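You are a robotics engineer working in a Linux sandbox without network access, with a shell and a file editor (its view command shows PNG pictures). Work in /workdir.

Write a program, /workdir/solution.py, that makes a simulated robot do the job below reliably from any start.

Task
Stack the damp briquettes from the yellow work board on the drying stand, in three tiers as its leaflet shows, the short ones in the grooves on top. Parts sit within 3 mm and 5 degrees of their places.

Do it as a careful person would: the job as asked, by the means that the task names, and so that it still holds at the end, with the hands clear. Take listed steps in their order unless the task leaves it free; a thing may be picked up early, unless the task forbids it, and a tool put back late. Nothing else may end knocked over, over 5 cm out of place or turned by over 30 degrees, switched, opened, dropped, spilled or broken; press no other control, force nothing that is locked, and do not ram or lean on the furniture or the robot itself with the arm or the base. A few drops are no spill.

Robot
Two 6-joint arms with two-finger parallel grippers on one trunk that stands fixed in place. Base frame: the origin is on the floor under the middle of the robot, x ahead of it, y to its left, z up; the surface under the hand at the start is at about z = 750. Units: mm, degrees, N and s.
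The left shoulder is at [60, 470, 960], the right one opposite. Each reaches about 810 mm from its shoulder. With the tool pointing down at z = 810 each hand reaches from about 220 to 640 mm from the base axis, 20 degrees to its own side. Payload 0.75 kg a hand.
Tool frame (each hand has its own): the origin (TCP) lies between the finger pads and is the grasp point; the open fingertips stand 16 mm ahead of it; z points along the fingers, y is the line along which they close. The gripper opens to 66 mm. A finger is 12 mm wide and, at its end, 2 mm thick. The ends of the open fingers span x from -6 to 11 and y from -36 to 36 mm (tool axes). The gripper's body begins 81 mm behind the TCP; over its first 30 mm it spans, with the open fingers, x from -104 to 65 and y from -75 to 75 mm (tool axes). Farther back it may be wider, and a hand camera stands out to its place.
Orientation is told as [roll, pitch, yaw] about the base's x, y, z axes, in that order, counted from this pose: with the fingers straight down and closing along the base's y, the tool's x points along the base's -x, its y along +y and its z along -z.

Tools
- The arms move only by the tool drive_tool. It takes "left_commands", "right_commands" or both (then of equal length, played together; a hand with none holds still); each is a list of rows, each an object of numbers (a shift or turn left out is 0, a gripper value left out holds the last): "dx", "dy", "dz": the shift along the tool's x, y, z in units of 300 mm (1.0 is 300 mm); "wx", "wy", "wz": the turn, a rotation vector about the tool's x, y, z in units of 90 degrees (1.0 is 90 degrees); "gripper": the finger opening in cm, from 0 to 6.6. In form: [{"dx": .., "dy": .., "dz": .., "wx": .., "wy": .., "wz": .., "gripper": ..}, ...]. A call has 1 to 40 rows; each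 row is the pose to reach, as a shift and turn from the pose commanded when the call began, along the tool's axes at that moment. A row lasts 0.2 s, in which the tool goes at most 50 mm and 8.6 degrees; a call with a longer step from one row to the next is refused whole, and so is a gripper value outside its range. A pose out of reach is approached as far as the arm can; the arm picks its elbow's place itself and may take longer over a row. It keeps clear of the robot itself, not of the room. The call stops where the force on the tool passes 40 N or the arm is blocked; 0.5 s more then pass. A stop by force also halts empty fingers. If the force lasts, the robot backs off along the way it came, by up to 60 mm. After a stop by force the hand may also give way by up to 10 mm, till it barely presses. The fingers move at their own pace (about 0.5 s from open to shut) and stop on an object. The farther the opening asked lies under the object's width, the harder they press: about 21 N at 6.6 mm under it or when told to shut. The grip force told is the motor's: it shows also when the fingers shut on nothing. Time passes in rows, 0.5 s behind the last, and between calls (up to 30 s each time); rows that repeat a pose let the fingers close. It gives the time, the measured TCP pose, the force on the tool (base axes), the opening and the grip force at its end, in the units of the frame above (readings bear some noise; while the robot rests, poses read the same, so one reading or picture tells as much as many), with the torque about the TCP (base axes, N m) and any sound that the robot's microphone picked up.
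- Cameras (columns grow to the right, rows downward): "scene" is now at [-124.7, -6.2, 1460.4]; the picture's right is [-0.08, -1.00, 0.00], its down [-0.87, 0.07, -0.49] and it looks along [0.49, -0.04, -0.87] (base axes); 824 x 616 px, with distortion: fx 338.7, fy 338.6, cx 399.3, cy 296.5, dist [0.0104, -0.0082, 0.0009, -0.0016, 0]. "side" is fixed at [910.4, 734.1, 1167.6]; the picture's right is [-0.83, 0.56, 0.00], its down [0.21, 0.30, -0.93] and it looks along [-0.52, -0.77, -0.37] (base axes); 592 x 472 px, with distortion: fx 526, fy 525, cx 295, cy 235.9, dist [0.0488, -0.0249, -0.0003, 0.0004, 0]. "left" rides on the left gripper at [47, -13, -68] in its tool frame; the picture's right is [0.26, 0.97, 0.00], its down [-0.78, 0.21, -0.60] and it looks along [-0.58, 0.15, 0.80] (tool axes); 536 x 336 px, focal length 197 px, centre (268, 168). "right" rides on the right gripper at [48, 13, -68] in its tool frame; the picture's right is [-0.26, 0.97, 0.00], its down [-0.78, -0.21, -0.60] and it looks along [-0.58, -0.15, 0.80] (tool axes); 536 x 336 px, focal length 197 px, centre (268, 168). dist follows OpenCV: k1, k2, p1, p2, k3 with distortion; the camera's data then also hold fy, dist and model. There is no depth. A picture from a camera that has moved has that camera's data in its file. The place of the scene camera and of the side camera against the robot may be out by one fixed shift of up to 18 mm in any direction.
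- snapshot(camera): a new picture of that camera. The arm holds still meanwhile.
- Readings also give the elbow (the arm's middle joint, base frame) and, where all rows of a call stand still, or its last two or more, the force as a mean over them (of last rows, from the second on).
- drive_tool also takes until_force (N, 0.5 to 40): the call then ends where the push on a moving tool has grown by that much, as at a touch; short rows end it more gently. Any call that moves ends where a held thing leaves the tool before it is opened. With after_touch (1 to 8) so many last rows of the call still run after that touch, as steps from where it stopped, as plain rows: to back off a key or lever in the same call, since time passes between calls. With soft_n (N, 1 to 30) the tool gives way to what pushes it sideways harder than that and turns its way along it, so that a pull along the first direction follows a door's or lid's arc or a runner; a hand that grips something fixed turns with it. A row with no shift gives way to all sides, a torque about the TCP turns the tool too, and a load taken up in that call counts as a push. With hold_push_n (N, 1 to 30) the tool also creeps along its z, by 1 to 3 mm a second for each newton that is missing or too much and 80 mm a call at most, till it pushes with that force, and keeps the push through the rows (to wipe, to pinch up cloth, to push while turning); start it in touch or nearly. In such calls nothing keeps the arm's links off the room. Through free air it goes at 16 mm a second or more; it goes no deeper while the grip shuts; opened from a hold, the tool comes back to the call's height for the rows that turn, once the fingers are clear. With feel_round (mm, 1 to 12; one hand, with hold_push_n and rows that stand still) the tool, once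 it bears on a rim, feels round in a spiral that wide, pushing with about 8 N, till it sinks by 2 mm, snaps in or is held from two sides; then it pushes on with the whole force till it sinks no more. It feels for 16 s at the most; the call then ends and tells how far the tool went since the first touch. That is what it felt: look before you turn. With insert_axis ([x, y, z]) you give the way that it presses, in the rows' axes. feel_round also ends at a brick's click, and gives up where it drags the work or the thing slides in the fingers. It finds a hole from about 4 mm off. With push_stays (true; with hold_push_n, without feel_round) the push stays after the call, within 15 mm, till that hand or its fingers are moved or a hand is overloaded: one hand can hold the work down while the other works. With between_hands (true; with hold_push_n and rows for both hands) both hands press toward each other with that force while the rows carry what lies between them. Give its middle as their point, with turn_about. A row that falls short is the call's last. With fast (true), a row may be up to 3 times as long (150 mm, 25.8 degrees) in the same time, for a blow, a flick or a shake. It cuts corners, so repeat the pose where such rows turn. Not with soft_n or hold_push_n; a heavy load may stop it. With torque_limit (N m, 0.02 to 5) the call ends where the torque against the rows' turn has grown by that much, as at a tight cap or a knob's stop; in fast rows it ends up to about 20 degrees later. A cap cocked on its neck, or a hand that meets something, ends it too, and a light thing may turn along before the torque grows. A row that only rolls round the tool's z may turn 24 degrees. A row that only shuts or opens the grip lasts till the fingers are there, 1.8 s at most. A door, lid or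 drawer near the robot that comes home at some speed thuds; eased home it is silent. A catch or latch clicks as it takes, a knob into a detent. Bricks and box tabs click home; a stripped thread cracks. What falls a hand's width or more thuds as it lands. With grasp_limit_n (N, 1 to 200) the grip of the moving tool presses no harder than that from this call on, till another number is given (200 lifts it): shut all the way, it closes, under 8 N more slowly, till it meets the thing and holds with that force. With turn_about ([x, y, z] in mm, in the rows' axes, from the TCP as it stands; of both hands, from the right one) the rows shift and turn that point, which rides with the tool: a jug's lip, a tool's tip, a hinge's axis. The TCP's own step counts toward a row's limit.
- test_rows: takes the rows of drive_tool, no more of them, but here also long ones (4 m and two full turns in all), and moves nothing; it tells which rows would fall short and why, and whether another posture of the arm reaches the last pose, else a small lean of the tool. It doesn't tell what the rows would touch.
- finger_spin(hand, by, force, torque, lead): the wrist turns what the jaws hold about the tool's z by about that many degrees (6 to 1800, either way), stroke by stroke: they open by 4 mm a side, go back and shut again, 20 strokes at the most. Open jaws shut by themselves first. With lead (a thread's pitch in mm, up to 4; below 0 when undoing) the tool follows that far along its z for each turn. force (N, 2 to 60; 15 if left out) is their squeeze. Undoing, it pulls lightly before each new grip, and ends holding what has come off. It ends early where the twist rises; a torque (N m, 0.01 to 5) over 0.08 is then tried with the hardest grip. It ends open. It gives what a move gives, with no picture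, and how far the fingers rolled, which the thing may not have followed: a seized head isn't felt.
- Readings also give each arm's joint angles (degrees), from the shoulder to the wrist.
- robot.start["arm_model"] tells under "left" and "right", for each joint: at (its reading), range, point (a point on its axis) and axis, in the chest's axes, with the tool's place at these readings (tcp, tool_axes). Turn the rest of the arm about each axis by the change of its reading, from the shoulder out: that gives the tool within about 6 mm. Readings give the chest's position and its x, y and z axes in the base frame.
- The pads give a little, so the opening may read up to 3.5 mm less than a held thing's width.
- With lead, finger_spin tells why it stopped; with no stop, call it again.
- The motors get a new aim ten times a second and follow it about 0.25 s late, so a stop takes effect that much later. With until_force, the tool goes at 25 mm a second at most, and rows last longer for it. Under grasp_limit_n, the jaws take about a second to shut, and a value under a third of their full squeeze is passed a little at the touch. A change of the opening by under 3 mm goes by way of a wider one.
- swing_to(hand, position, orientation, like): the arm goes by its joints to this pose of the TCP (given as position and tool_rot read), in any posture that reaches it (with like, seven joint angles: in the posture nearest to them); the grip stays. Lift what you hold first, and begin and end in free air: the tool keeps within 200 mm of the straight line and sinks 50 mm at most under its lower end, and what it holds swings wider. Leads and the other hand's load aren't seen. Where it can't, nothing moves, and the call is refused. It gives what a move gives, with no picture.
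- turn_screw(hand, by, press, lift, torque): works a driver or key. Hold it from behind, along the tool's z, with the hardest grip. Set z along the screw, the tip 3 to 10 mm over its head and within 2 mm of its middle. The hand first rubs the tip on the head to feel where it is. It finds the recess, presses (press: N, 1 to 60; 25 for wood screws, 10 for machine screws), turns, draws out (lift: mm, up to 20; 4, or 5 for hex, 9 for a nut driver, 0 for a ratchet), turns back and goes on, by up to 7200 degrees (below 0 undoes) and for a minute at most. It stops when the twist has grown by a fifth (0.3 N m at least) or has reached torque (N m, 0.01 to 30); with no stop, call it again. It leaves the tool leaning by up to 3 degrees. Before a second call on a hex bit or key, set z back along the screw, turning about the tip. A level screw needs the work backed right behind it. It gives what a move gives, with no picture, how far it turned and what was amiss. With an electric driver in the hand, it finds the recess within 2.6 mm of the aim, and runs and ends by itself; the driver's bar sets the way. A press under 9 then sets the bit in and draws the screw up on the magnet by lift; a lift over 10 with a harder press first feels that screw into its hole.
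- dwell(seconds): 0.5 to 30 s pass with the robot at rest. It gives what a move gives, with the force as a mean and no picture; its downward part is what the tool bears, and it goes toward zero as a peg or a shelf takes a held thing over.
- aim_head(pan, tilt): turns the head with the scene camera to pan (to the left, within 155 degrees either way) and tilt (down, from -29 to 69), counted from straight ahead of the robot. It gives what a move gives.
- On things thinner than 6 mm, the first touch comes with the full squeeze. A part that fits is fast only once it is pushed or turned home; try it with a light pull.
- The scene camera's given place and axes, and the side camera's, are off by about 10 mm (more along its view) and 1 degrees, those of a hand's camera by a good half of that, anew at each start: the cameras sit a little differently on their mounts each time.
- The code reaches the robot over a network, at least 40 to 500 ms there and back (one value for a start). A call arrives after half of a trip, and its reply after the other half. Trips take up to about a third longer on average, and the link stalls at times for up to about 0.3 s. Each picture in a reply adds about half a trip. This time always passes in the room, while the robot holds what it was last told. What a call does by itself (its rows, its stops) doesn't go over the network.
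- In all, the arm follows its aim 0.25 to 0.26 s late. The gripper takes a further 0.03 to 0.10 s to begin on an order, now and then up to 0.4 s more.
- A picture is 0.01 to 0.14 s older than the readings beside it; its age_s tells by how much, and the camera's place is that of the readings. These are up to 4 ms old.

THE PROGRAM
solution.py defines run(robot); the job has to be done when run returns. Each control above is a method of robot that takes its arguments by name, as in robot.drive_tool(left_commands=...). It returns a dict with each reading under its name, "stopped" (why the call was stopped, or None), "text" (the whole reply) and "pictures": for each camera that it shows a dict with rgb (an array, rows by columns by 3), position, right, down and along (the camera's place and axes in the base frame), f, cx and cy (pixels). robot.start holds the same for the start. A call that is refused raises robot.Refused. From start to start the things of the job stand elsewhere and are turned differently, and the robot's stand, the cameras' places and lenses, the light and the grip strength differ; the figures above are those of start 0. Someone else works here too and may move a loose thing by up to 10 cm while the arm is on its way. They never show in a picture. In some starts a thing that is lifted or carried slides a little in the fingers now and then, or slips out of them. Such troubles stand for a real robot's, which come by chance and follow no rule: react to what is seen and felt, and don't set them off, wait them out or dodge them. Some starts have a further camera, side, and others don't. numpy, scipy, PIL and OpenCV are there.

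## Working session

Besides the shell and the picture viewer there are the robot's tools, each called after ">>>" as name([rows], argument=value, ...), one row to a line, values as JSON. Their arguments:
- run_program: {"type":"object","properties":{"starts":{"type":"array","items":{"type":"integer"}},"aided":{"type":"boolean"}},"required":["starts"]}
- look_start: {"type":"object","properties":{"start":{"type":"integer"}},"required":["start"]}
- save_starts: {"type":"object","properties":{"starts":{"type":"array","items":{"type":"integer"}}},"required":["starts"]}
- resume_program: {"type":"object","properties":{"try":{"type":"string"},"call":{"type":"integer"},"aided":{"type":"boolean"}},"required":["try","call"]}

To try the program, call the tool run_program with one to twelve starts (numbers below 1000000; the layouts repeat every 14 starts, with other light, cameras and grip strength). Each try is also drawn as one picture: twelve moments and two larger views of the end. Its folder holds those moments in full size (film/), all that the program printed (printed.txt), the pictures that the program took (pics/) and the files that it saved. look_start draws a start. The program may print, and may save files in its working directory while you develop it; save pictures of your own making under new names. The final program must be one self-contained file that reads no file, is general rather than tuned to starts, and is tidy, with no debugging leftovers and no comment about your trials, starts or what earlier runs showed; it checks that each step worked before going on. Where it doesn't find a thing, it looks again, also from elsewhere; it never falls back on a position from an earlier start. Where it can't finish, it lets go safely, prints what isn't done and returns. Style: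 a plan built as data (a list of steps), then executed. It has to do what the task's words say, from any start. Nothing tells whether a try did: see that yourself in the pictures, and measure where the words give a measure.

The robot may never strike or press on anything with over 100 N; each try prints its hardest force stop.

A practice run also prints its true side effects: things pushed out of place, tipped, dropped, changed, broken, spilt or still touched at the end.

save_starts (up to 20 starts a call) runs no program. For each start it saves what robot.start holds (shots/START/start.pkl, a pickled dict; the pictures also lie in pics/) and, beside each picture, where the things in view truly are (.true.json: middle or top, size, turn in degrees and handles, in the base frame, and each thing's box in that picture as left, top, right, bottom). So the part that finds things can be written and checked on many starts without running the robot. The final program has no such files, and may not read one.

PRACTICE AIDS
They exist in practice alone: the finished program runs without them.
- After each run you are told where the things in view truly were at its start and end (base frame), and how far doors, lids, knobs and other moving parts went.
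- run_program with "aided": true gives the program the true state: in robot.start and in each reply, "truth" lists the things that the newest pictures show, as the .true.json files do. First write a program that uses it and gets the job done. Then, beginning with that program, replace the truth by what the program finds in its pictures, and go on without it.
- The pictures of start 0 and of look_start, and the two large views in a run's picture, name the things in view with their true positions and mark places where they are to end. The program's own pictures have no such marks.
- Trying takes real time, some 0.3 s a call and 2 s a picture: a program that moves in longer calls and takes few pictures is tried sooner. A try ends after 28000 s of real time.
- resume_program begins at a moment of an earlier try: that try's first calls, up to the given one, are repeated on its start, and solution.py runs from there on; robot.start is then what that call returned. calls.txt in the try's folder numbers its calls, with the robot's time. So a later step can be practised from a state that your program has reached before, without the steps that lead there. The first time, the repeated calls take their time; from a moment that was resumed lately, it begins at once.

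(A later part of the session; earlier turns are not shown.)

```bash
cd /workdir && cat src/a_geom.py src/b_shapes.py src/c_view.py
```

```text
import contextlib
import itertools
from collections import namedtuple

import cv2
import numpy as np
from scipy.spatial.transform import Rotation


class Trouble(Exception):
    """Something did not work out."""


# ---------------------------------------------------------------- poses (4 x 4, or arrays of them; mm and degrees)

X, Y, Z = np.eye(3)
DOWN = np.diag([-1.0, 1.0, -1.0])     # the tool's axes with the fingers straight down


def pose(position=(0, 0, 0), axes=np.eye(3)):
    position = np.asarray(position, float)
    T = np.zeros(np.broadcast_shapes(position.shape[:-1], axes.shape[:-2]) + (4, 4))
    T[..., :3, :3], T[..., :3, 3], T[..., 3, 3] = axes, position, 1
    return T


def turn(axis, degrees):
    vector = np.asarray(axis, float) * np.asarray(degrees, float)[..., None]
    return Rotation.from_rotvec(vector.reshape(-1, 3), degrees=True).as_matrix().reshape(*vector.shape, 3)


def turned(axis, degrees):
    return pose(axes=turn(axis, degrees))


def turn_of(axes):
    """The rotation vector of a rotation matrix, in degrees."""
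    return Rotation.from_matrix(axes.reshape(-1, 3, 3)).as_rotvec(degrees=True).reshape(axes.shape[:-1])


def inverse(T):
    return np.linalg.inv(T)


def apply(T, points):
    shift = T[:3, 3] if T.ndim == 2 else T[..., None, :3, 3]
    return np.asarray(points, float) @ np.swapaxes(T[..., :3, :3], -1, -2) + shift


def shifted(T, by):
    return pose(T[..., :3, 3] + by, T[..., :3, :3])


def step_pose(step):
    """The pose of a step: a shift in mm and a rotation vector in degrees."""
    return pose(step[..., :3], turn(step[..., 3:], 1))


def step_of(T):
    return np.concatenate([T[..., :3, 3], turn_of(T[..., :3, :3])], -1)


def step_between(A, B):
    """The step from pose A to pose B, along the world's axes."""
    return step_of(pose(B[..., :3, 3] - A[..., :3, 3], B[..., :3, :3] @ np.swapaxes(A[..., :3, :3], -1, -2)))


def unit(v):
    return v / (np.linalg.norm(v, axis=-1, keepdims=True) + 1e-12)


def size(v):
    return float(np.linalg.norm(v))


def heading(T):
    """The direction of a pose's x axis seen from above, in degrees."""
    return float(np.degrees(np.arctan2(T[1, 0], T[0, 0])))


def levelled(T):
    """The pose rolled about its x axis till its y axis is level."""
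    across = unit(np.cross(Z, T[:3, 0]))
    return pose(T[:3, 3], np.c_[T[:3, 0], across, np.cross(T[:3, 0], across)])


# ---------------------------------------------------------------- shapes

NOTHING, WOOD, PEG, BLUE, COAL, YELLOW, ORANGE, FINGER, WHITE = range(9)


class Solid:
    """A convex piece, lofted through rings of corners, with points along its edges."""

    def __init__(self, rings, material, smooth=False, spacing=2.5):
        rings = np.asarray(rings, float)
        levels, n = rings.shape[:2]
        self.material, self.corners = material, rings.reshape(-1, 3)
        middle = self.corners.mean(0)

        def plane(face):
            centre = face.mean(0)
            normal = unit(np.cross(face - centre, np.roll(face, -1, 0) - centre).sum(0))
            normal *= np.sign(normal @ (centre - middle))
            return np.r_[normal, normal @ centre]

        caps = [plane(rings[0]), plane(rings[-1])]
        sides = [[plane(np.array([rings[k, i - 1], rings[k, i], rings[k + 1, i], rings[k + 1, i - 1]]))
                  for i in range(n)] for k in range(levels - 1)]
        self.planes = np.array(caps + sum(sides, []))
        bands = [[caps[0]] * n] + sides + [[caps[1]] * n]
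        edges = [(rings[k, i - 1], rings[k, i], bands[k][i], bands[k + 1][i])
                 for k in range(levels) for i in range(n)]
        edges += [(rings[k, i], rings[k + 1, i], sides[k][i], sides[k][(i + 1) % n])
                  for k in range(levels - 1) for i in range(n)]
        rows = []
        for a, b, left, right in edges:
            count = max(1, int(size(b - a) / spacing + 0.37))
            rows += [np.r_[a + (b - a) * (j + 0.5) / count, unit(b - a), left[:3], right[:3], smooth]
                     for j in range(count)]
        self.edges = np.array(rows)

    def hit(self, origin, rays):
        """How far along each ray the piece begins (inf for a miss), and on which face."""
        toward = rays @ self.planes[:, :3].T
        reach = (self.planes[:, 3] - self.planes[:, :3] @ origin) / np.where(toward == 0, 1e-12, toward)
        entries = np.where(toward < 0, reach, -np.inf)
        face, enter = entries.argmax(1), entries.max(1)
        leave = np.where(toward >= 0, reach, np.inf).min(1)
        return np.where((enter < leave) & (enter > 0), enter, np.inf), face

    def distance(self, points):
        """A lower bound of each point's distance from the piece, below zero inside it."""
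        return (points @ self.planes[:, :3].T - self.planes[:, 3]).max(1)


def box(low, high, material, spacing=2.5):
    (a, b, c), (d, e, f) = low, high
    return Solid([[(a, b, z), (d, b, z), (d, e, z), (a, e, z)] for z in (c, f)], material, spacing=spacing)


def lathe(profile, material, place, n):
    """A round piece about the z axis of place, from (height, radius) pairs."""
    angles = (np.arange(n) + 0.5) * 2 * np.pi / n
    rings = [apply(place, np.c_[r * np.cos(angles), r * np.sin(angles), np.full(n, z)]) for z, r in profile]
    return Solid(rings, material, smooth=True)


class Shape:
    def __init__(self, name, solids):
        self.name, self.solids = name, solids
        self.edges = np.vstack([s.edges for s in solids])
        self.corners = np.vstack([s.corners for s in solids])
        self.hull = box(self.corners.min(0) - 0.1, self.corners.max(0) + 0.1, NOTHING, spacing=1e4)
        self.probes = self.edges[::1 + len(self.edges) // 150, :3]


class Body:
    """A shape at a pose. Slack is how far a fit may move it: mm along its own axes, degrees about its pivot."""

    def __init__(self, shape, T, place=None):
        self.shape, self.pose, self.slack, self.pivot = shape, T, None, pose()
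        self.support, self.seen = 0.0, 0
        self.place = place     # for a stacked part, its place on the stand
        self.twins = []        # other poses in which it would look much the same from afar

    @property
    def at(self):
        return self.pose[:3, 3]


def gaps(points, bodies, radii=0.0, enough=40.0):
    """How far each ball is from the nearest of these bodies, up to enough."""
    nearest, radii = np.full(len(points), enough), np.broadcast_to(radii, len(points))
    for body in bodies:
        local = (points - body.at) @ body.pose[:3, :3]
        near = np.flatnonzero(body.shape.hull.distance(local) - radii < nearest)
        for solid in body.shape.solids if len(near) else ():
            nearest[near] = np.minimum(nearest[near], solid.distance(local[near]) - radii[near])
    return nearest


# ---------------------------------------------------------------- the things of the job (mm)
# A part's x axis runs along its length. A briquette's origin is its middle, a rail's is level with its feet.

TABLE_TOP, BOARD_TOP = 750.0, 759.0     # these two heights define the program's world frame
BOARD_HALF = np.array([174.5, 329.5])
RADIUS, NOTCH_PITCH, RAIL_GAP, FIRST_TIER, TIER, PEG_AT = 17.5, 54.0, 56.0, 28.0, 56.0, 121.0


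def rail_solids(y, foot, under, top):
    """Two legs with pegs, and between them a beam with teeth."""
    solids = [box((-108, y - 7, under), (108, y + 7, top), WOOD)]
    teeth = [((x - 18.8, 0), (x + 18.8, 0), (x, 13.8)) for x in (-NOTCH_PITCH, 0, NOTCH_PITCH)]
    for end in (-1, 1):
        x = end * PEG_AT
        solids += [box((x - 13, y - 13, foot), (x + 13, y + 13, top), WOOD),
                   lathe([(0, 5.3), (11.6, 5.3), (14.9, 3.1)], PEG, pose((x, y, top)), 12)]
        teeth.append(((end * 89, 0), (end * 104.4, 0), (end * 104.4, 10.9)))
    return solids + [Solid([[(x, y + face, top + z) for x, z in tooth] for face in (-7, 7)], WOOD) for tooth in teeth]


def briquette(name, half):
    profile = [(-half, 15), (5.1 - half, 18.2), (half - 5.1, 18.2), (half, 15)]
    return Shape(name, [lathe(profile, COAL, turned(Y, 90), 20)])


def finger(side):
    """A finger in the tool's axes, with its pad at y = 0. Only its first piece is exact."""
    def ring(z, back, front, inner, outer):
        return [(front, side * inner, z), (back, side * inner, z), (back, side * outer, z), (front, side * outer, z)]

    tip, waist = ring(16, -1.1, 8.7, -0.1, 1.4), ring(-14, -12.2, 14.8, 3, 14.3)
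    knee, root = ring(-38, -23, 22, 6, 30), ring(-81, -42, 22, 11, 62)
    return Shape("finger", [Solid([tip, waist], FINGER, spacing=1), Solid([waist, knee], FINGER, spacing=1e3),
                            Solid([knee, root], FINGER, spacing=1e3)])


LONG, SHORT = briquette("long briquette", 41.4), briquette("short briquette", 25.8)
RAIL = Shape("rail", rail_solids(0, 0, 45, TIER))
STAND = Shape("stand", [box((-139, -57, 0), (139, 57, 17), BLUE)]
              + rail_solids(-RAIL_GAP / 2, 17, 17, FIRST_TIER) + rail_solids(RAIL_GAP / 2, 17, 17, FIRST_TIER))
BOARD = Shape("board", [box((*-BOARD_HALF, TABLE_TOP - BOARD_TOP), (*BOARD_HALF, 0), YELLOW, spacing=5)])
TABLE = Shape("table", [box((0, -900, -300), (1000, 900, 0), ORANGE, spacing=1e4)])
LEAFLET = Shape("leaflet", [box((0, -214, 0), (191, 214, 4), NOTHING, spacing=1e4),
                            Solid([[(0, y, 0), (25, y, 0), (158, y, 268), (151, y, 268)] for y in (-214, 214)],
                                  NOTHING, spacing=1e4)])
BIN = Shape("bin", [box((-220, -160, 0), (240, 160, 100), NOTHING, spacing=1e4)])
PLATFORM = Shape("robot's platform", [box((-400, -700, 700), (170, 700, 850), NOTHING, spacing=1e4)])
FINGERS = {side: finger(side) for side in (-1, 1)}
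# ---------------------------------------------------------------- pictures, and fitting shapes to them

TINT = np.array([(0, 0), (0.05, 0.13), (0.19, 0.12), (-0.11, -0.20), (-0.02, -0.01),    # each material's
                 (0.07, 0.28), (0.40, 0.11), (0.02, 0.0)])                              # (r - g, g - b) / brightness


def tint_of(rgb):
    total = rgb.sum(-1, keepdims=True) + 25
    return (rgb[..., :2] - rgb[..., 1:]) / total


class View:
    """A picture without distortion, and the pose of its camera (x right, y down, z ahead)."""

    def __init__(self, picture):
        rgb = np.asarray(picture["rgb"], np.float32)
        self.f = np.array([picture["f"], picture.get("fy", picture["f"])], float)
        self.centre = np.array([picture["cx"], picture["cy"]], float) - 0.5
        if picture.get("dist") is not None:
            K = np.array([[self.f[0], 0, self.centre[0]], [0, self.f[1], self.centre[1]], [0, 0, 1]])
            rgb = cv2.undistort(rgb, K, np.asarray(picture["dist"], float))
        self.rgb = cv2.GaussianBlur(rgb, (0, 0), 0.7)
        self.limits, self.white = np.array(rgb.shape[1::-1]) - 1, np.percentile(self.rgb.max(-1), 90)
        axes = Rotation.from_matrix(np.array([picture[k] for k in ("right", "down", "along")]).T)
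        self.pose = pose(picture["position"], axes.as_matrix())

    def project(self, points):
        local = apply(inverse(self.pose), points)
        return local[..., :2] / np.maximum(local[..., 2:], 1.0) * self.f + self.centre

    def rays(self, pixels):
        flat = (np.asarray(pixels, float) - self.centre) / self.f
        return unit(np.c_[flat, np.ones(len(flat))]) @ self.pose[:3, :3].T

    def shows(self, pixels, border=0):
        return ((pixels >= border) & (pixels <= self.limits - border)).all(-1)

    def sample(self, image, pixels):
        pixels = pixels.astype(np.float32)
        return cv2.remap(image, pixels[..., 0], pixels[..., 1], cv2.INTER_LINEAR, borderMode=cv2.BORDER_REPLICATE)

    def onto(self, pixels, height):
        """The points at that height which show at these pixels."""
        rays = self.rays(pixels)
        return self.pose[:3, 3] + rays * (height - self.pose[2, 3]) / rays[:, 2:]

    def likeness(self, material):
        """For each pixel, from -1 to 1: does it show this material? WHITE and COAL differ in brightness."""
        tint, light = tint_of(self.rgb), self.rgb.max(-1) / self.white
        rivals = {BLUE, YELLOW, ORANGE} if material == COAL else {BLUE, YELLOW, ORANGE, WOOD, COAL}
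        own = COAL if material == WHITE else material
        gaps = [np.linalg.norm(tint - TINT[m], axis=-1) for m in [own] + list(rivals - {own})]
        like = np.clip((np.min(gaps[1:], axis=0) - gaps[0]) / 0.04 + (material == COAL) * 0.8, -1, 1)
        if own == COAL:
            like = np.minimum(like, np.clip((light - 0.5) * (12 if material == WHITE else -12), -1, 1))
        return like.astype(np.float32)

    def outline(self, shape, place, border=4):
        """The patch of pixels that a shape would cover, and the column and row where the patch begins."""
        pieces = [np.clip(self.project(apply(place, s.corners)), -600, 1400) for s in shape.solids]
        low = np.floor(np.vstack(pieces).min(0)).astype(int) - border
        patch = np.zeros(np.ceil(np.vstack(pieces).max(0) - low).astype(int)[::-1] + border + 1, np.uint8)
        for corners in pieces:
            cv2.fillConvexPoly(patch, cv2.convexHull(np.round((corners - low) * 8).astype(np.int32)), 1, shift=3)
        return cv2.erode(patch, np.ones((2, 2), np.uint8)), low

    def cast(self, bodies, pixels):
        """What the bodies would show at these pixels: distance, material, face normal, body number."""
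        rays, n = self.rays(pixels), len(pixels)
        distance, material = np.full(n, np.inf), np.zeros(n, int)
        normal, owner = np.zeros((n, 3)), np.full(n, -1)
        for number, body in enumerate(bodies):
            axes = body.pose[:3, :3]
            origin, local = (self.pose[:3, 3] - body.at) @ axes, rays @ axes
            hull = body.shape.hull
            near = np.arange(n)
            if hull.distance(origin[None])[0] > 0:
                near = np.flatnonzero(hull.hit(origin, local)[0] < distance)
            for solid in body.shape.solids if len(near) else ():
                reach, face = solid.hit(origin, local[near])
                first = reach < distance[near]
                i = near[first]
                distance[i], material[i], owner[i] = reach[first], solid.material, number
                normal[i] = solid.planes[face[first], :3] @ axes.T
        return distance, material, normal, owner


Edges = namedtuple("Edges", "body row point pixel across sides")


def visible_edges(view, bodies, wanted, pitch=4):
    """Points on those edges of the wanted bodies that should show in the picture."""
    eye, found = view.pose[:3, 3], []
    for number, body in enumerate(bodies):
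        if body not in wanted:
            continue
        edges = body.shape.edges
        sight = apply(inverse(body.pose), eye) - edges[:, :3]
        left, right = (sight * edges[:, 6:9]).sum(1) > 0, (sight * edges[:, 9:12]).sum(1) > 0
        rows = np.flatnonzero(np.where(edges[:, 12] > 0, left != right, left | right))
        points = apply(body.pose, edges[rows, :3])
        pixels = view.project(points)
        along = view.project(points + 0.5 * edges[rows, 3:6] @ body.pose[:3, :3].T) - pixels
        across = unit(along)[:, ::-1] * (1, -1)
        good = view.shows(pixels, 3) & ((points - eye) @ view.pose[:3, 2] > 15)
        slant = np.round(np.arctan2(along[:, 1], along[:, 0]) % np.pi / 0.8)
        cells = np.round(pixels / pitch) @ (8.0, 8000.0) + slant
        keep = np.flatnonzero(good)[np.unique(cells[good], return_index=True)[1]]
        found.append((np.full(len(keep), number), rows[keep], points[keep], pixels[keep], across[keep]))
    number, rows, points, pixels, across = (np.concatenate(column) for column in zip(*found))
    probes = pixels[:, None] + across[:, None] * np.array([-2.5, -0.6, 0.6, 2.5])[:, None]
    distance, material, normal, owner = (a.reshape(len(pixels), 4, *a.shape[1:])
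                                         for a in view.cast(bodies, probes.reshape(-1, 2)))
    own_distance = np.linalg.norm(points - eye, axis=1)[:, None]
    hidden = (distance < own_distance - 8 - own_distance / 50)[:, 1:3]
    own = ((owner == number[:, None])[:, 1:3] & ~hidden).any(1) & ~hidden.any(1)
    plain = (material[:, 0] == material[:, 1]) & (material[:, 2] == material[:, 3])
    sides = material[:, 1:3]
    faint = (sides == WOOD).all(1) & ((normal[:, 1] * normal[:, 2]).sum(1) < 0.9)
    faint |= (sides == COAL).all(1) & (owner[:, 1] != owner[:, 2])
    lit = view.sample(view.rgb, probes).max((1, 2)) > view.white / 12
    of_finger = np.array([b.shape.solids[0].material == FINGER for b in bodies])[number]
    usable = np.where(of_finger, (sides == FINGER).any(1), ~np.isin(sides, (NOTHING, FINGER)).any(1))
    keep = own & plain & usable & lit & ((sides[:, 0] != sides[:, 1]) | faint)
    return Edges(number[keep], rows[keep], points[keep], pixels[keep], across[keep], sides[keep])


def edge_evidence(view, edges, span):
    """Across each edge point: how much each pixel looks like that edge, and where the edge then lies."""
    offsets = np.arange(-span - 3, span + 4)
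    pixels = edges.pixel[:, None] + edges.across[:, None] * offsets[:, None]
    rgb = view.sample(view.rgb, pixels)
    tint = tint_of(rgb)

    def rise(a):
        return (a[:, 4:-2] + a[:, 5:-1] - a[:, 2:-4] - a[:, 1:-5]) / 2

    before, after = edges.sides.T
    expected = TINT[after] - TINT[before]
    strength = (rise(tint) * expected[:, None]).sum(-1) / ((expected ** 2).sum(1)[:, None] + 1e-9)
    middle = (tint[:, 5:-1] + tint[:, 1:-5] - (TINT[after] + TINT[before])[:, None]) / 2
    strength *= np.exp(-(middle ** 2).sum(-1) / (2 * 0.11 ** 2))
    any_change = np.minimum(np.hypot(rise(np.log(rgb.sum(-1) + 30)) * 1.5, np.linalg.norm(rise(tint), axis=-1) * 3), 0.35)
    strength = np.maximum(strength, any_change * ((before == after) | (before == WOOD) | (after == WOOD))[:, None])
    light = rgb.max(-1) / view.white + 0.01
    coloured = np.linalg.norm(tint - TINT[COAL], axis=-1) / (0.075 + 0.008 / light)
    for material, unlike in ((COAL, np.maximum(coloured, light / 0.55)), (FINGER, (light / 0.42) ** 2)):
        outward = (before == material) * 1.0 - (after == material)
        change = rise(np.log(unlike.clip(0.6, 1.8))) * outward[:, None]
        strength[outward != 0] = np.maximum(change, strength * (material == COAL))[outward != 0]
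    strength = np.tanh(np.maximum(strength, 0) * 1.5) * view.shows(pixels, 1)[:, 3:-3]

    contrast = rgb[:, 6:] - rgb[:, :-6]
    slopes = np.stack([((rgb[:, k + 1:rgb.shape[1] - 5 + k] - rgb[:, k:rgb.shape[1] - 6 + k]) * contrast).sum(-1)
                       for k in range(6)], -1)
    slopes = np.maximum(slopes, 0) ** 2 + 1e-6
    exact = offsets[3:-3] + slopes @ (np.arange(6) - 2.5) / slopes.sum(-1)
    return strength, exact


def pixel_rates(view, edges, frame):
    """How far each edge point moves across itself for each mm and degree of a step in that frame."""
    local = apply(inverse(view.pose), edges.point)
    lateral = edges.across * view.f / local[:, 2:]
    pull = np.c_[lateral, -(lateral * local[:, :2]).sum(1) / local[:, 2]] @ view.pose[:3, :3].T @ frame[:3, :3]
    return np.c_[pull, np.radians(np.cross(apply(inverse(frame), edges.point), pull))]


def best_guess(strength, rates, span, tries=1500):
    """The step (in standard deviations), of many drawn at random, that lays the most edge points on edges."""
    rng, lines = np.random.default_rng(0), np.arange(len(rates))[:, None]
    mean = np.zeros(6)
    for shrink, blur in ((1.0, max(3.0, span / 7)), (0.4, max(2.0, span / 14)), (0.15, 1.2)):
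        wide = cv2.GaussianBlur(strength.astype(np.float32), (0, 1), blur)
        steps = mean + shrink * rng.standard_normal((tries, 6))
        steps[0] = mean
        index = np.round(rates @ steps.T).astype(int) + span
        score = (wide[lines, np.clip(index, 0, 2 * span)] * (np.abs(index - span) <= span)).mean(0)
        mean = steps[np.argmax(score * np.exp(-0.01 * (steps ** 2).sum(1)))]
    return mean


def align(view, bodies, doubt, pivot):
    """The rough step of the camera, in the frame pivot, that lays the bodies' coloured areas on their colours."""
    pixels = np.mgrid[0:view.limits[0]:9, 0:view.limits[1]:9].reshape(2, -1).T
    distance, material, _, _ = view.cast(bodies, pixels)
    areas = [(view.likeness(m) * (view.likeness(COAL) < 0),
              view.pose[:3, 3] + view.rays(pixels[material == m]) * distance[material == m, None])
             for m in (BLUE, WOOD, YELLOW, ORANGE) if (material == m).any()]
    rng, root = np.random.default_rng(0), np.linalg.cholesky(doubt)
    mean, spread = np.zeros(6), np.eye(6)
    for blur in (6, 5, 4, 3, 2, 2):
        draws = rng.multivariate_normal(mean, spread, 600)
        back = pivot @ inverse(step_pose(draws @ root.T)) @ inverse(pivot)
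        score = -4 * (draws ** 2).sum(1)
        for image, points in areas:
            seen = view.project(apply(back, points))
            score += (view.sample(cv2.GaussianBlur(image, (0, 0), blur), seen) * view.shows(seen)).sum(1)
        best = draws[np.argsort(-score)[:40]]
        mean, spread = best.mean(0), 1.5 * np.cov(best.T)
    return root @ mean


def fit(view, bodies, wanted, doubt=None, pivot=None, riders=(), spans=(14, 6, 4)):
    """Move the camera and the wanted bodies that have slack till their edges match the picture.

    The camera steps in the frame pivot, as far as the covariance doubt allows, and the riders go with it.
    Each wanted body is told the share of its edge points that found an edge.
    Returns the camera's step and its covariance."""
    movers = [b for b in wanted if b.slack is not None]
    roots = [np.zeros((6, 6)) if doubt is None else np.linalg.cholesky(doubt + 1e-8 * np.eye(6))]
    roots += [np.diag(b.slack) for b in movers]
    total, normal = np.zeros(6 * len(roots)), np.eye(6 * len(roots))
    pivot = view.pose if pivot is None else pivot
    for body in wanted:
        body.support, body.seen = 0.0, 0
    for span in spans:
        edges = visible_edges(view, bodies, wanted)
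        if len(edges.body) < 6:
            break
        strength, exact = edge_evidence(view, edges, span)
        rides = np.isin(edges.body, [bodies.index(b) for b in riders])
        rates = [-pixel_rates(view, edges, pivot) * ~rides[:, None]]
        rates += [pixel_rates(view, edges, b.pose @ b.pivot) * (edges.body == bodies.index(b))[:, None] for b in movers]
        rates, step = np.hstack([r @ root for r, root in zip(rates, roots)]), np.zeros(len(total))
        for block in range(0, len(total), 6) if span > 8 else ():
            part = slice(block, block + 6)
            rows = np.flatnonzero(np.abs(rates[:, part]).sum(1) > 0.3)
            if len(rows) > 5:
                moved = np.round(rates[rows] @ step).astype(int)[:, None] + np.arange(2 * span + 1)
                seen = np.take_along_axis(strength[rows], np.clip(moved, 0, 2 * span), 1)
                step[part] = best_guess(seen, rates[rows, part], span)
        offsets, lines = np.arange(-span, span + 1), np.arange(len(rates))
        for width in (3.5, 2.5, 2.0, 1.5) if span > 4 else (2.0, 1.5, 1.2):
            predicted = rates @ step
            pick = (strength ** 2 * np.exp(-(offsets - predicted[:, None]) ** 2 / (8 * width ** 2))).argmax(1)
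            wish, trust = exact[lines, pick], strength[lines, pick]
            weight = trust ** 2 / (1 + ((wish - predicted) / width) ** 2) ** 2 / 4
            normal = rates.T @ (rates * weight[:, None]) + np.eye(len(total))
            step = np.linalg.solve(normal, rates.T @ (weight * wish) - total)
        total += step
        carried = pivot @ step_pose(roots[0] @ step[:6]) @ inverse(pivot)
        view.pose, pivot = carried @ view.pose, carried @ pivot
        for body in riders:
            body.pose = carried @ body.pose
        for k, body in enumerate(movers, 1):
            body.pose = body.pose @ body.pivot @ step_pose(roots[k] @ step[6 * k:6 * k + 6]) @ inverse(body.pivot)
        matched = (trust > 0.3) & (np.abs(wish - rates @ step) < 2)
        for body in wanted:
            votes = (edges.body == bodies.index(body)) * np.where(edges.sides[:, 0] == edges.sides[:, 1], 0.4, 1)
            body.seen = float(votes.sum())
            body.support = float(votes @ matched / body.seen) if body.seen else 0.0
    return roots[0] @ total[:6], roots[0] @ inverse(normal)[:6, :6] @ roots[0].T


def choose(view, bodies, part, rivals, spans=(10, 5, 4), lead=0.0):
    """Let a fitted part take the shape and pose of a rival, if the picture bears that out better by this lead."""
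    def score(body):
        return (2 * body.support - 1) * body.seen

    for rival in rivals:
        fit(view, [b for b in bodies if b is not part] + [rival], [rival], spans=spans)
    best = max(rivals, key=score)
    if score(best) > score(part) + lead:
        part.shape, part.pose, part.support, part.seen = best.shape, best.pose, best.support, best.seen
```

```bash
cd /workdir && cat src/c2_search.py src/d_arm.py
```

```text
# ---------------------------------------------------------------- searching a picture for shapes

Find = namedtuple("Find", "score fill crowd shape pose")


def window(image, low, shape):
    """A part of an image, filled up with zeros where it sticks out."""
    move = np.float32([[1, 0, -low[0]], [0, 1, -low[1]]])
    return cv2.warpAffine(image, move, (int(shape[1]), int(shape[0])), flags=cv2.INTER_NEAREST)


def blank(view, image, body, grow=1):
    """Count the pixels of a body as unknown."""
    patch, low = view.outline(body.shape, body.pose)
    image[window(cv2.dilate(patch, None, iterations=grow), -low, image.shape) > 0] = 0


class Template:
    """The outline of a shape at a pose, to be slid over the picture by up to reach mm."""

    def __init__(self, view, shape, place, reach):
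        self.view, self.shape, self.pose = view, shape, place
        self.middle = apply(place, shape.corners.mean(0))
        steps = view.project(self.middle + np.array([0 * X, X, Y]))
        steps = steps[1:] - steps[0]
        self.slide = np.ceil(reach * np.abs(steps).max(0)).astype(int).clip(1, 150)
        self.pixel_area = (size(self.middle - view.pose[:3, 3]) / view.f[0]) ** 2
        inside, self.low = view.outline(shape, place)
        self.inside = inside.astype(np.float32)
        self.rim = cv2.dilate(self.inside, None, iterations=2) - self.inside

    def best(self, image):
        height, width = self.inside.shape
        area = window(image, self.low - self.slide, (height, width) + 2 * self.slide[::-1])
        _, score, _, (column, row) = cv2.minMaxLoc(cv2.matchTemplate(area, self.inside - self.rim, cv2.TM_CCORR))
        under = area[row:row + height, column:column + width]
        fill, crowd = ((under * part).sum() / (part.sum() + 1) for part in (self.inside, self.rim))
        pixel = self.view.project(self.middle) + (column, row) - self.slide
        moved = self.view.onto(pixel[None], self.middle[2])[0] - self.middle
        return Find(score * self.pixel_area, fill, crowd, self.shape, shifted(self.pose, moved))


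def search(view, image, guesses, reach, least_fill):
    """Explain what the image marks by shapes near the guesses (shape, pose), the best match first."""
    templates = [Template(view, shape, place, reach) for shape, place in guesses]
    found, before = [], -1
    while templates and len(found) > before:
        before, scores = len(found), np.array([t.best(image).score for t in templates])
        while scores.max() > 0:
            k = scores.argmax()
            find = templates[k].best(image)
            if find.score < scores[k] - 1e-3:
                scores[k] = find.score
            elif find.fill < least_fill or find.crowd > 0:
                scores[k] = 0
            else:
                found.append(Template(view, find.shape, find.pose, 8).best(image))
                blank(view, image, found[-1])
    return found


def blob_middles(view, image, height):
    """The middles of the patches that the image marks, at that height, the largest first."""
    marked = cv2.morphologyEx((image > 0).astype(np.uint8), cv2.MORPH_CLOSE, np.ones((9, 9), np.uint8))
    _, _, stats, middles = cv2.connectedComponentsWithStats(cv2.erode(marked, None))
    order = 1 + np.argsort(-stats[1:, cv2.CC_STAT_AREA])
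    return view.onto(middles[order], height)


def find_one(view, image, shape, height, headings, near, within):
    """The best match of a large flat-standing shape to one of the largest marked patches near a point."""
    finds, lift = [], shape.corners.mean(0)
    for middle in [m for m in blob_middles(view, image, height + lift[2]) if size(m[:2] - near[:2]) < within][:3]:
        places = [pose(middle - turn(Z, a) @ lift, turn(Z, a)) for a in headings]
        find = max((Template(view, shape, p, 60).best(image) for p in places), key=lambda f: f.score)
        for spread in (6, 2):
            places = [find.pose @ turned(Z, a) for a in np.linspace(-spread, spread, 5)]
            find = max((Template(view, shape, p, 20).best(image) for p in places), key=lambda f: f.score)
        finds.append(find)
    return max(finds, key=lambda f: f.score, default=None)
# ---------------------------------------------------------------- an arm's kinematics, and the errors of its readings

STRAIGHTEST = 16.0     # the elbow stays bent by at least this much
JOINT_AXES = np.array([Z, Y, Y, Z, Y, Z])


class Linkage:
    """Waist, shoulder, elbow and a three-joint wrist. With all joints at zero the arm would point straight up."""

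    def __init__(self, start, hand):
        model = start["arm_model"][hand]
        real = [i for i, axis in enumerate(model["axis"]) if any(axis)]
        chest = pose(start["chest position"], np.array(start["chest axes"], float).T)
        _, self.shoulder, elbow, _, wrist, _ = apply(chest, np.array(model["point"])[real])
        tool = chest @ pose(model["tcp"], np.array(model["tool_axes"]).T)
        self.upper, self.fore, self.hand = size(elbow - self.shoulder), size(wrist - elbow), size(tool[:3, 3] - wrist)
        zeros = (self.solve(tool) - np.array(model["at"])[real]) * JOINT_AXES[:, 1]
        self.low, self.high = np.array(model["range"])[real].T + zeros

    def links(self, joints):
        """The pose of the far end of each link. The last one is the tool's."""
        T, links = pose(self.shoulder), []
        for k, length in enumerate((0, self.upper, self.fore, 0, 0, self.hand)):
            T = T @ turned(JOINT_AXES[k], joints[..., k]) @ pose(length * Z)
            links.append(T)
        return links

    def forward(self, joints):
        return self.links(joints)[-1]

    def solve(self, T, straightest=0.0):
        """The joints for a pose of the tool. Where that is too far, the wrist stops short of it."""
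        x, y, z = np.moveaxis(T[..., :3, 3] - self.hand * T[..., :3, 2] - self.shoulder, -1, 0)
        cosine = (x * x + y * y + z * z - self.upper ** 2 - self.fore ** 2) / (2 * self.upper * self.fore)
        waist, elbow = np.arctan2(y, x), np.arccos(np.clip(cosine, -1, np.cos(np.radians(straightest))))
        shoulder = (np.arctan2(np.hypot(x, y), z)
                    - np.arctan2(self.fore * np.sin(elbow), self.upper + self.fore * np.cos(elbow)))
        M = turn(Y, -np.degrees(shoulder + elbow)) @ turn(Z, -np.degrees(waist)) @ T[..., :3, :3]
        wrist = (np.arctan2(M[..., 1, 2], M[..., 0, 2]), np.arccos(np.clip(M[..., 2, 2], -1, 1)),
                 np.arctan2(M[..., 2, 1], -M[..., 2, 0]))
        return np.degrees(np.stack([waist, shoulder, elbow, *wrist], -1))

    @staticmethod
    def loads(joints):
        """How hard gravity turns each joint, as a share of the most that it could."""
        _, shoulder, elbow, roll, pitch, _ = np.moveaxis(np.radians(joints), -1, 0)
        out, up = np.sin(shoulder + elbow), np.cos(shoulder + elbow)
        return np.stack([0 * out, (np.sin(shoulder) + out) / 2, out, -out * np.sin(roll) * np.sin(pitch),
                         out * np.cos(roll) * np.cos(pitch) + up * np.sin(pitch), 0 * out], -1)

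    def divide(self, corners, mm, degrees):
        """Postures from the first to the last of these, in steps of the tool no longer than that."""
        path = [corners[0]]
        for a, b in zip(corners[:-1], corners[1:]):
            tools = self.forward(np.linspace(a, b, 9))
            steps = np.linalg.norm(step_between(tools[:-1], tools[1:]).reshape(-1, 2, 3), axis=-1)
            path += list(np.linspace(a, b, 2 + int(8 * (steps / (mm, degrees)).max()))[1:])


class Calibration:
    """Where the tool truly is in the world for given joint readings, learnt from pictures by a Kalman filter."""

    SPREAD = np.array([0.7, 0.7, 0.5, 1.6, 1.8, 2.6,       # the joints' zeros
                       0.0, 0.3, 0.9, 1.1, 1.0, 0.0,       # how far they give under load
                       15., 15., 6.0, 0.5, 0.5, 1.0,       # the robot against the world frame, about MIDDLE
                       0.8, 0.8, 0.8, 0.3, 0.3, 0.3,       # the tool against the wrist
                       0.9, 0.9, 0.9, 0.2, 0.2, 0.2])      # the rest, which holds only nearby
    MIDDLE = pose((400, 0, BOARD_TOP))

    def __init__(self, linkage):
        self.linkage, self.errors, self.doubt = linkage, np.zeros(30), np.diag(self.SPREAD ** 2)

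    def split(self, errors):
        zeros, give, base, hand, rest = np.split(errors, 5, -1)
        return zeros, give, self.MIDDLE @ step_pose(base) @ inverse(self.MIDDLE), step_pose(hand + rest)

    def links(self, joints, errors=None):
        zeros, give, base, hand = self.split(self.errors if errors is None else errors)
        links = [base @ T for T in self.linkage.links(joints + zeros + give * self.linkage.loads(joints))]
        return links[:-1] + [links[-1] @ hand]

    def forward(self, joints, errors=None):
        return self.links(joints, errors)[-1]

    def solve(self, T):
        zeros, give, base, hand = self.split(self.errors)
        bent = self.linkage.solve(inverse(base) @ T @ inverse(hand), STRAIGHTEST + zeros[2] + give[2]) - zeros
        return bent - give * self.linkage.loads(bent - give * self.linkage.loads(bent))

    def rates(self, joints):
        """How the tool steps along its own axes for a unit of each error."""
        nudged = self.forward(joints, self.errors + np.eye(30) * 1e-3)
        return step_of(inverse(self.forward(joints)) @ nudged).T / 1e-3

    def tool_doubt(self, joints):
        rates = self.rates(joints)
        return rates @ self.doubt @ rates.T

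    def correct(self, joints, step, doubt_left):
        """Take in that the tool was seen that step away from where it was believed to be."""
        before = self.tool_doubt(joints)
        gain = self.doubt @ self.rates(joints).T @ inverse(before)
        self.errors = self.errors + gain @ step
        self.doubt = self.doubt - gain @ (before - doubt_left) @ gain.T

    def age(self, mm):
        """The tool has gone so far, and what held nearby fades."""
        keep = np.r_[np.ones(24), np.full(6, np.exp(-mm / 300))]
        fresh = 1 - keep ** 2 + np.r_[np.zeros(24), np.full(6, 0.05)]
        self.errors, self.doubt = self.errors * keep, self.doubt * np.outer(keep, keep) + np.diag(fresh * self.SPREAD ** 2)


# ---------------------------------------------------------------- driving an arm

ROW_KEYS, ROW_UNITS = ("dx", "dy", "dz", "wx", "wy", "wz"), np.array([300, 300, 300, 90, 90, 90])
OPEN = 66.0


class Arm:
    """One arm, with its camera and what it holds. Friction is met by aiming each joint past its goal."""

    def __init__(self, robot, name):
        self.robot, self.name = robot, name
        self.linkage = Linkage(robot.start, name)
        self.calibration = Calibration(self.linkage)
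        self.lags = np.array([[-0.1, 0.3, 0.0, -0.2, -0.25, -0.2],      # reading less aim, after turning forward
                              [0.1, 1.7, 0.9, 0.2, 0.3, 0.2]])          # and after turning back
        self.held = self.in_hand = self.grip_used = self.joints = None
        self.mishaps = []                                               # poses of the tool that led to trouble
        self.read(robot.start)
        self.aim = self.linkage.forward(self.joints)
        self.mount = inverse(self.aim) @ View(robot.start["pictures"][name]).pose

    @property
    def tool(self):
        return self.calibration.forward(self.joints)

    def fingers(self):
        return [Body(FINGERS[side], self.tool @ pose(Y * side * self.width / 2)) for side in (-1, 1)]

    def read(self, reply):
        axes = Rotation.from_euler("xyz", reply[self.name + "_tool_rot"], degrees=True).as_matrix() @ DOWN
        reading = pose(reply[self.name + "_position"], axes)
        if self.joints is not None:
            step = step_between(self.linkage.forward(self.joints), reading)
            self.calibration.age(size(step[:3]) + 3 * size(step[3:]))
        self.joints, self.width = self.linkage.solve(reading), reply[self.name + "_gripper_width"]
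        if self.held is not None:
            self.held.pose = self.tool @ self.in_hand
            if self.width < 5:
                self.held = None

    def send(self, aims, opening=None, **options):
        """Run through these poses, given as the robot would read them. Tells why it was stopped, if it was."""
        rows = [dict(zip(ROW_KEYS, map(float, step / ROW_UNITS))) for step in step_of(inverse(self.aim) @ aims)]
        if opening is not None:
            rows[0]["gripper"] = min(opening, OPEN) / 10
        reply = self.robot.drive_tool(**{self.name + "_commands": rows}, **options)
        self.aim = aims[-1]
        self.read(reply)
        return reply["stopped"]

    def take_aim(self):
        """Make the pose that the robot commands known again. Only for free air."""
        aim = self.linkage.forward(self.joints - self.lags.mean(0))
        angles = Rotation.from_matrix(aim[:3, :3] @ DOWN).as_euler("xyz", degrees=True)
        with contextlib.suppress(self.robot.Refused):
            self.read(self.robot.swing_to(hand=self.name, position=aim[:3, 3].tolist(), orientation=angles.tolist()))
            self.aim = aim

    def follow(self, aims, opening=None, **options):
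        """Run through these aims for the joints. After a stop, rise clear and give up."""
        aims, held = self.linkage.divide([self.linkage.solve(self.aim), *aims], 48, 8.3)[1:], self.held
        for part in np.array_split(aims, 1 + len(aims) // 21):
            stopped = self.send(self.linkage.forward(part), opening, **options)
            stopped = stopped or (self.held is not held and "its fingers are empty")
            if stopped:
                self.aim = self.linkage.forward(self.joints)
                self.send(shifted(self.aim, np.outer([25, 50], Z)))
                self.take_aim()
                raise Trouble(f"the {self.name} arm was stopped: {stopped}")

    def drive(self, path, opening=None, free=True):
        """Lead the joints through these postures. In free air, learn how far they lag behind their aims."""
        steps = np.diff([self.joints, *path], axis=0)
        if np.abs(steps).max() > 45:
            raise Trouble(f"the {self.name} wrist would flip over")
        sense, aims = np.zeros(6), []
        for joints, step in zip(path, steps):
            sense = np.where(np.abs(step) > 0.01, np.sign(step), sense)
            aims.append(joints - self.lags.mean(0) - sense * (self.lags[0] - self.lags[1]) / 2)
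        self.follow(aims + aims[-1:], opening)
        if free:
            surprise = (self.joints - path[-1]) * np.abs(sense)
            shared = np.minimum(np.abs(steps).sum(0) / 40, 0.5)
            self.lags += surprise * np.where([sense > 0, sense < 0], 0.9, shared)
            self.lags[0], self.lags[1] = np.minimum(self.lags[0], self.lags[1]), np.maximum(self.lags[0], self.lags[1])

    def travel(self, corners, opening=None):
        """Go through these postures, easing off at the end."""
        path = self.linkage.divide([self.joints, *corners], 42, 7.5)
        self.drive([*path[1:-1], *(path[-1] + (path[-2] - path[-1]) * share for share in (0.35, 0.08, 0))], opening)

    def glide(self, T, pace=10.0, free=True):
        """Go to a pose in a straight line, pace mm a row."""
        here = self.tool
        step = step_of(inverse(here) @ T)
        rows = 1 + int(max(size(step[:3]), 3 * size(step[3:])) / pace)
        shares = np.r_[np.arange(1, rows), rows - 0.25, rows] / rows
        self.drive(self.calibration.solve(here @ step_pose(np.outer(shares, step))), free=free)

    def settle(self, T, tolerance, tries=3):
        """Trim the pose till it is within the tolerance of T, sparing the joints with most friction."""
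        for _ in range(tries):
            miss = step_between(self.tool, T) / tolerance
            if np.abs(miss).max() <= 1:
                return
            ease = np.array([1.0, 0.4, 0.4, 1.0, 1.0, 1.0])
            nudged = self.calibration.forward(self.joints + np.diag(ease) * 1e-3)
            rates = (step_between(self.tool, nudged) / 1e-3 / tolerance).T
            change = ease * np.linalg.solve(rates.T @ rates + 0.5 * np.eye(6), rates.T @ miss)
            self.drive([self.joints + np.where(np.abs(change) > 0.025, change, 0)])

    def grip(self, opening, force=200):
        """Move the fingers, with the joints left at ease."""
        self.follow([self.joints - self.lags.mean(0)] * (3 if opening else 6), opening, grasp_limit_n=force)

    def snapshot(self):
        view = View(self.robot.snapshot(camera=self.name)["pictures"][self.name])
        view.pose = self.tool @ self.mount
        return view
```

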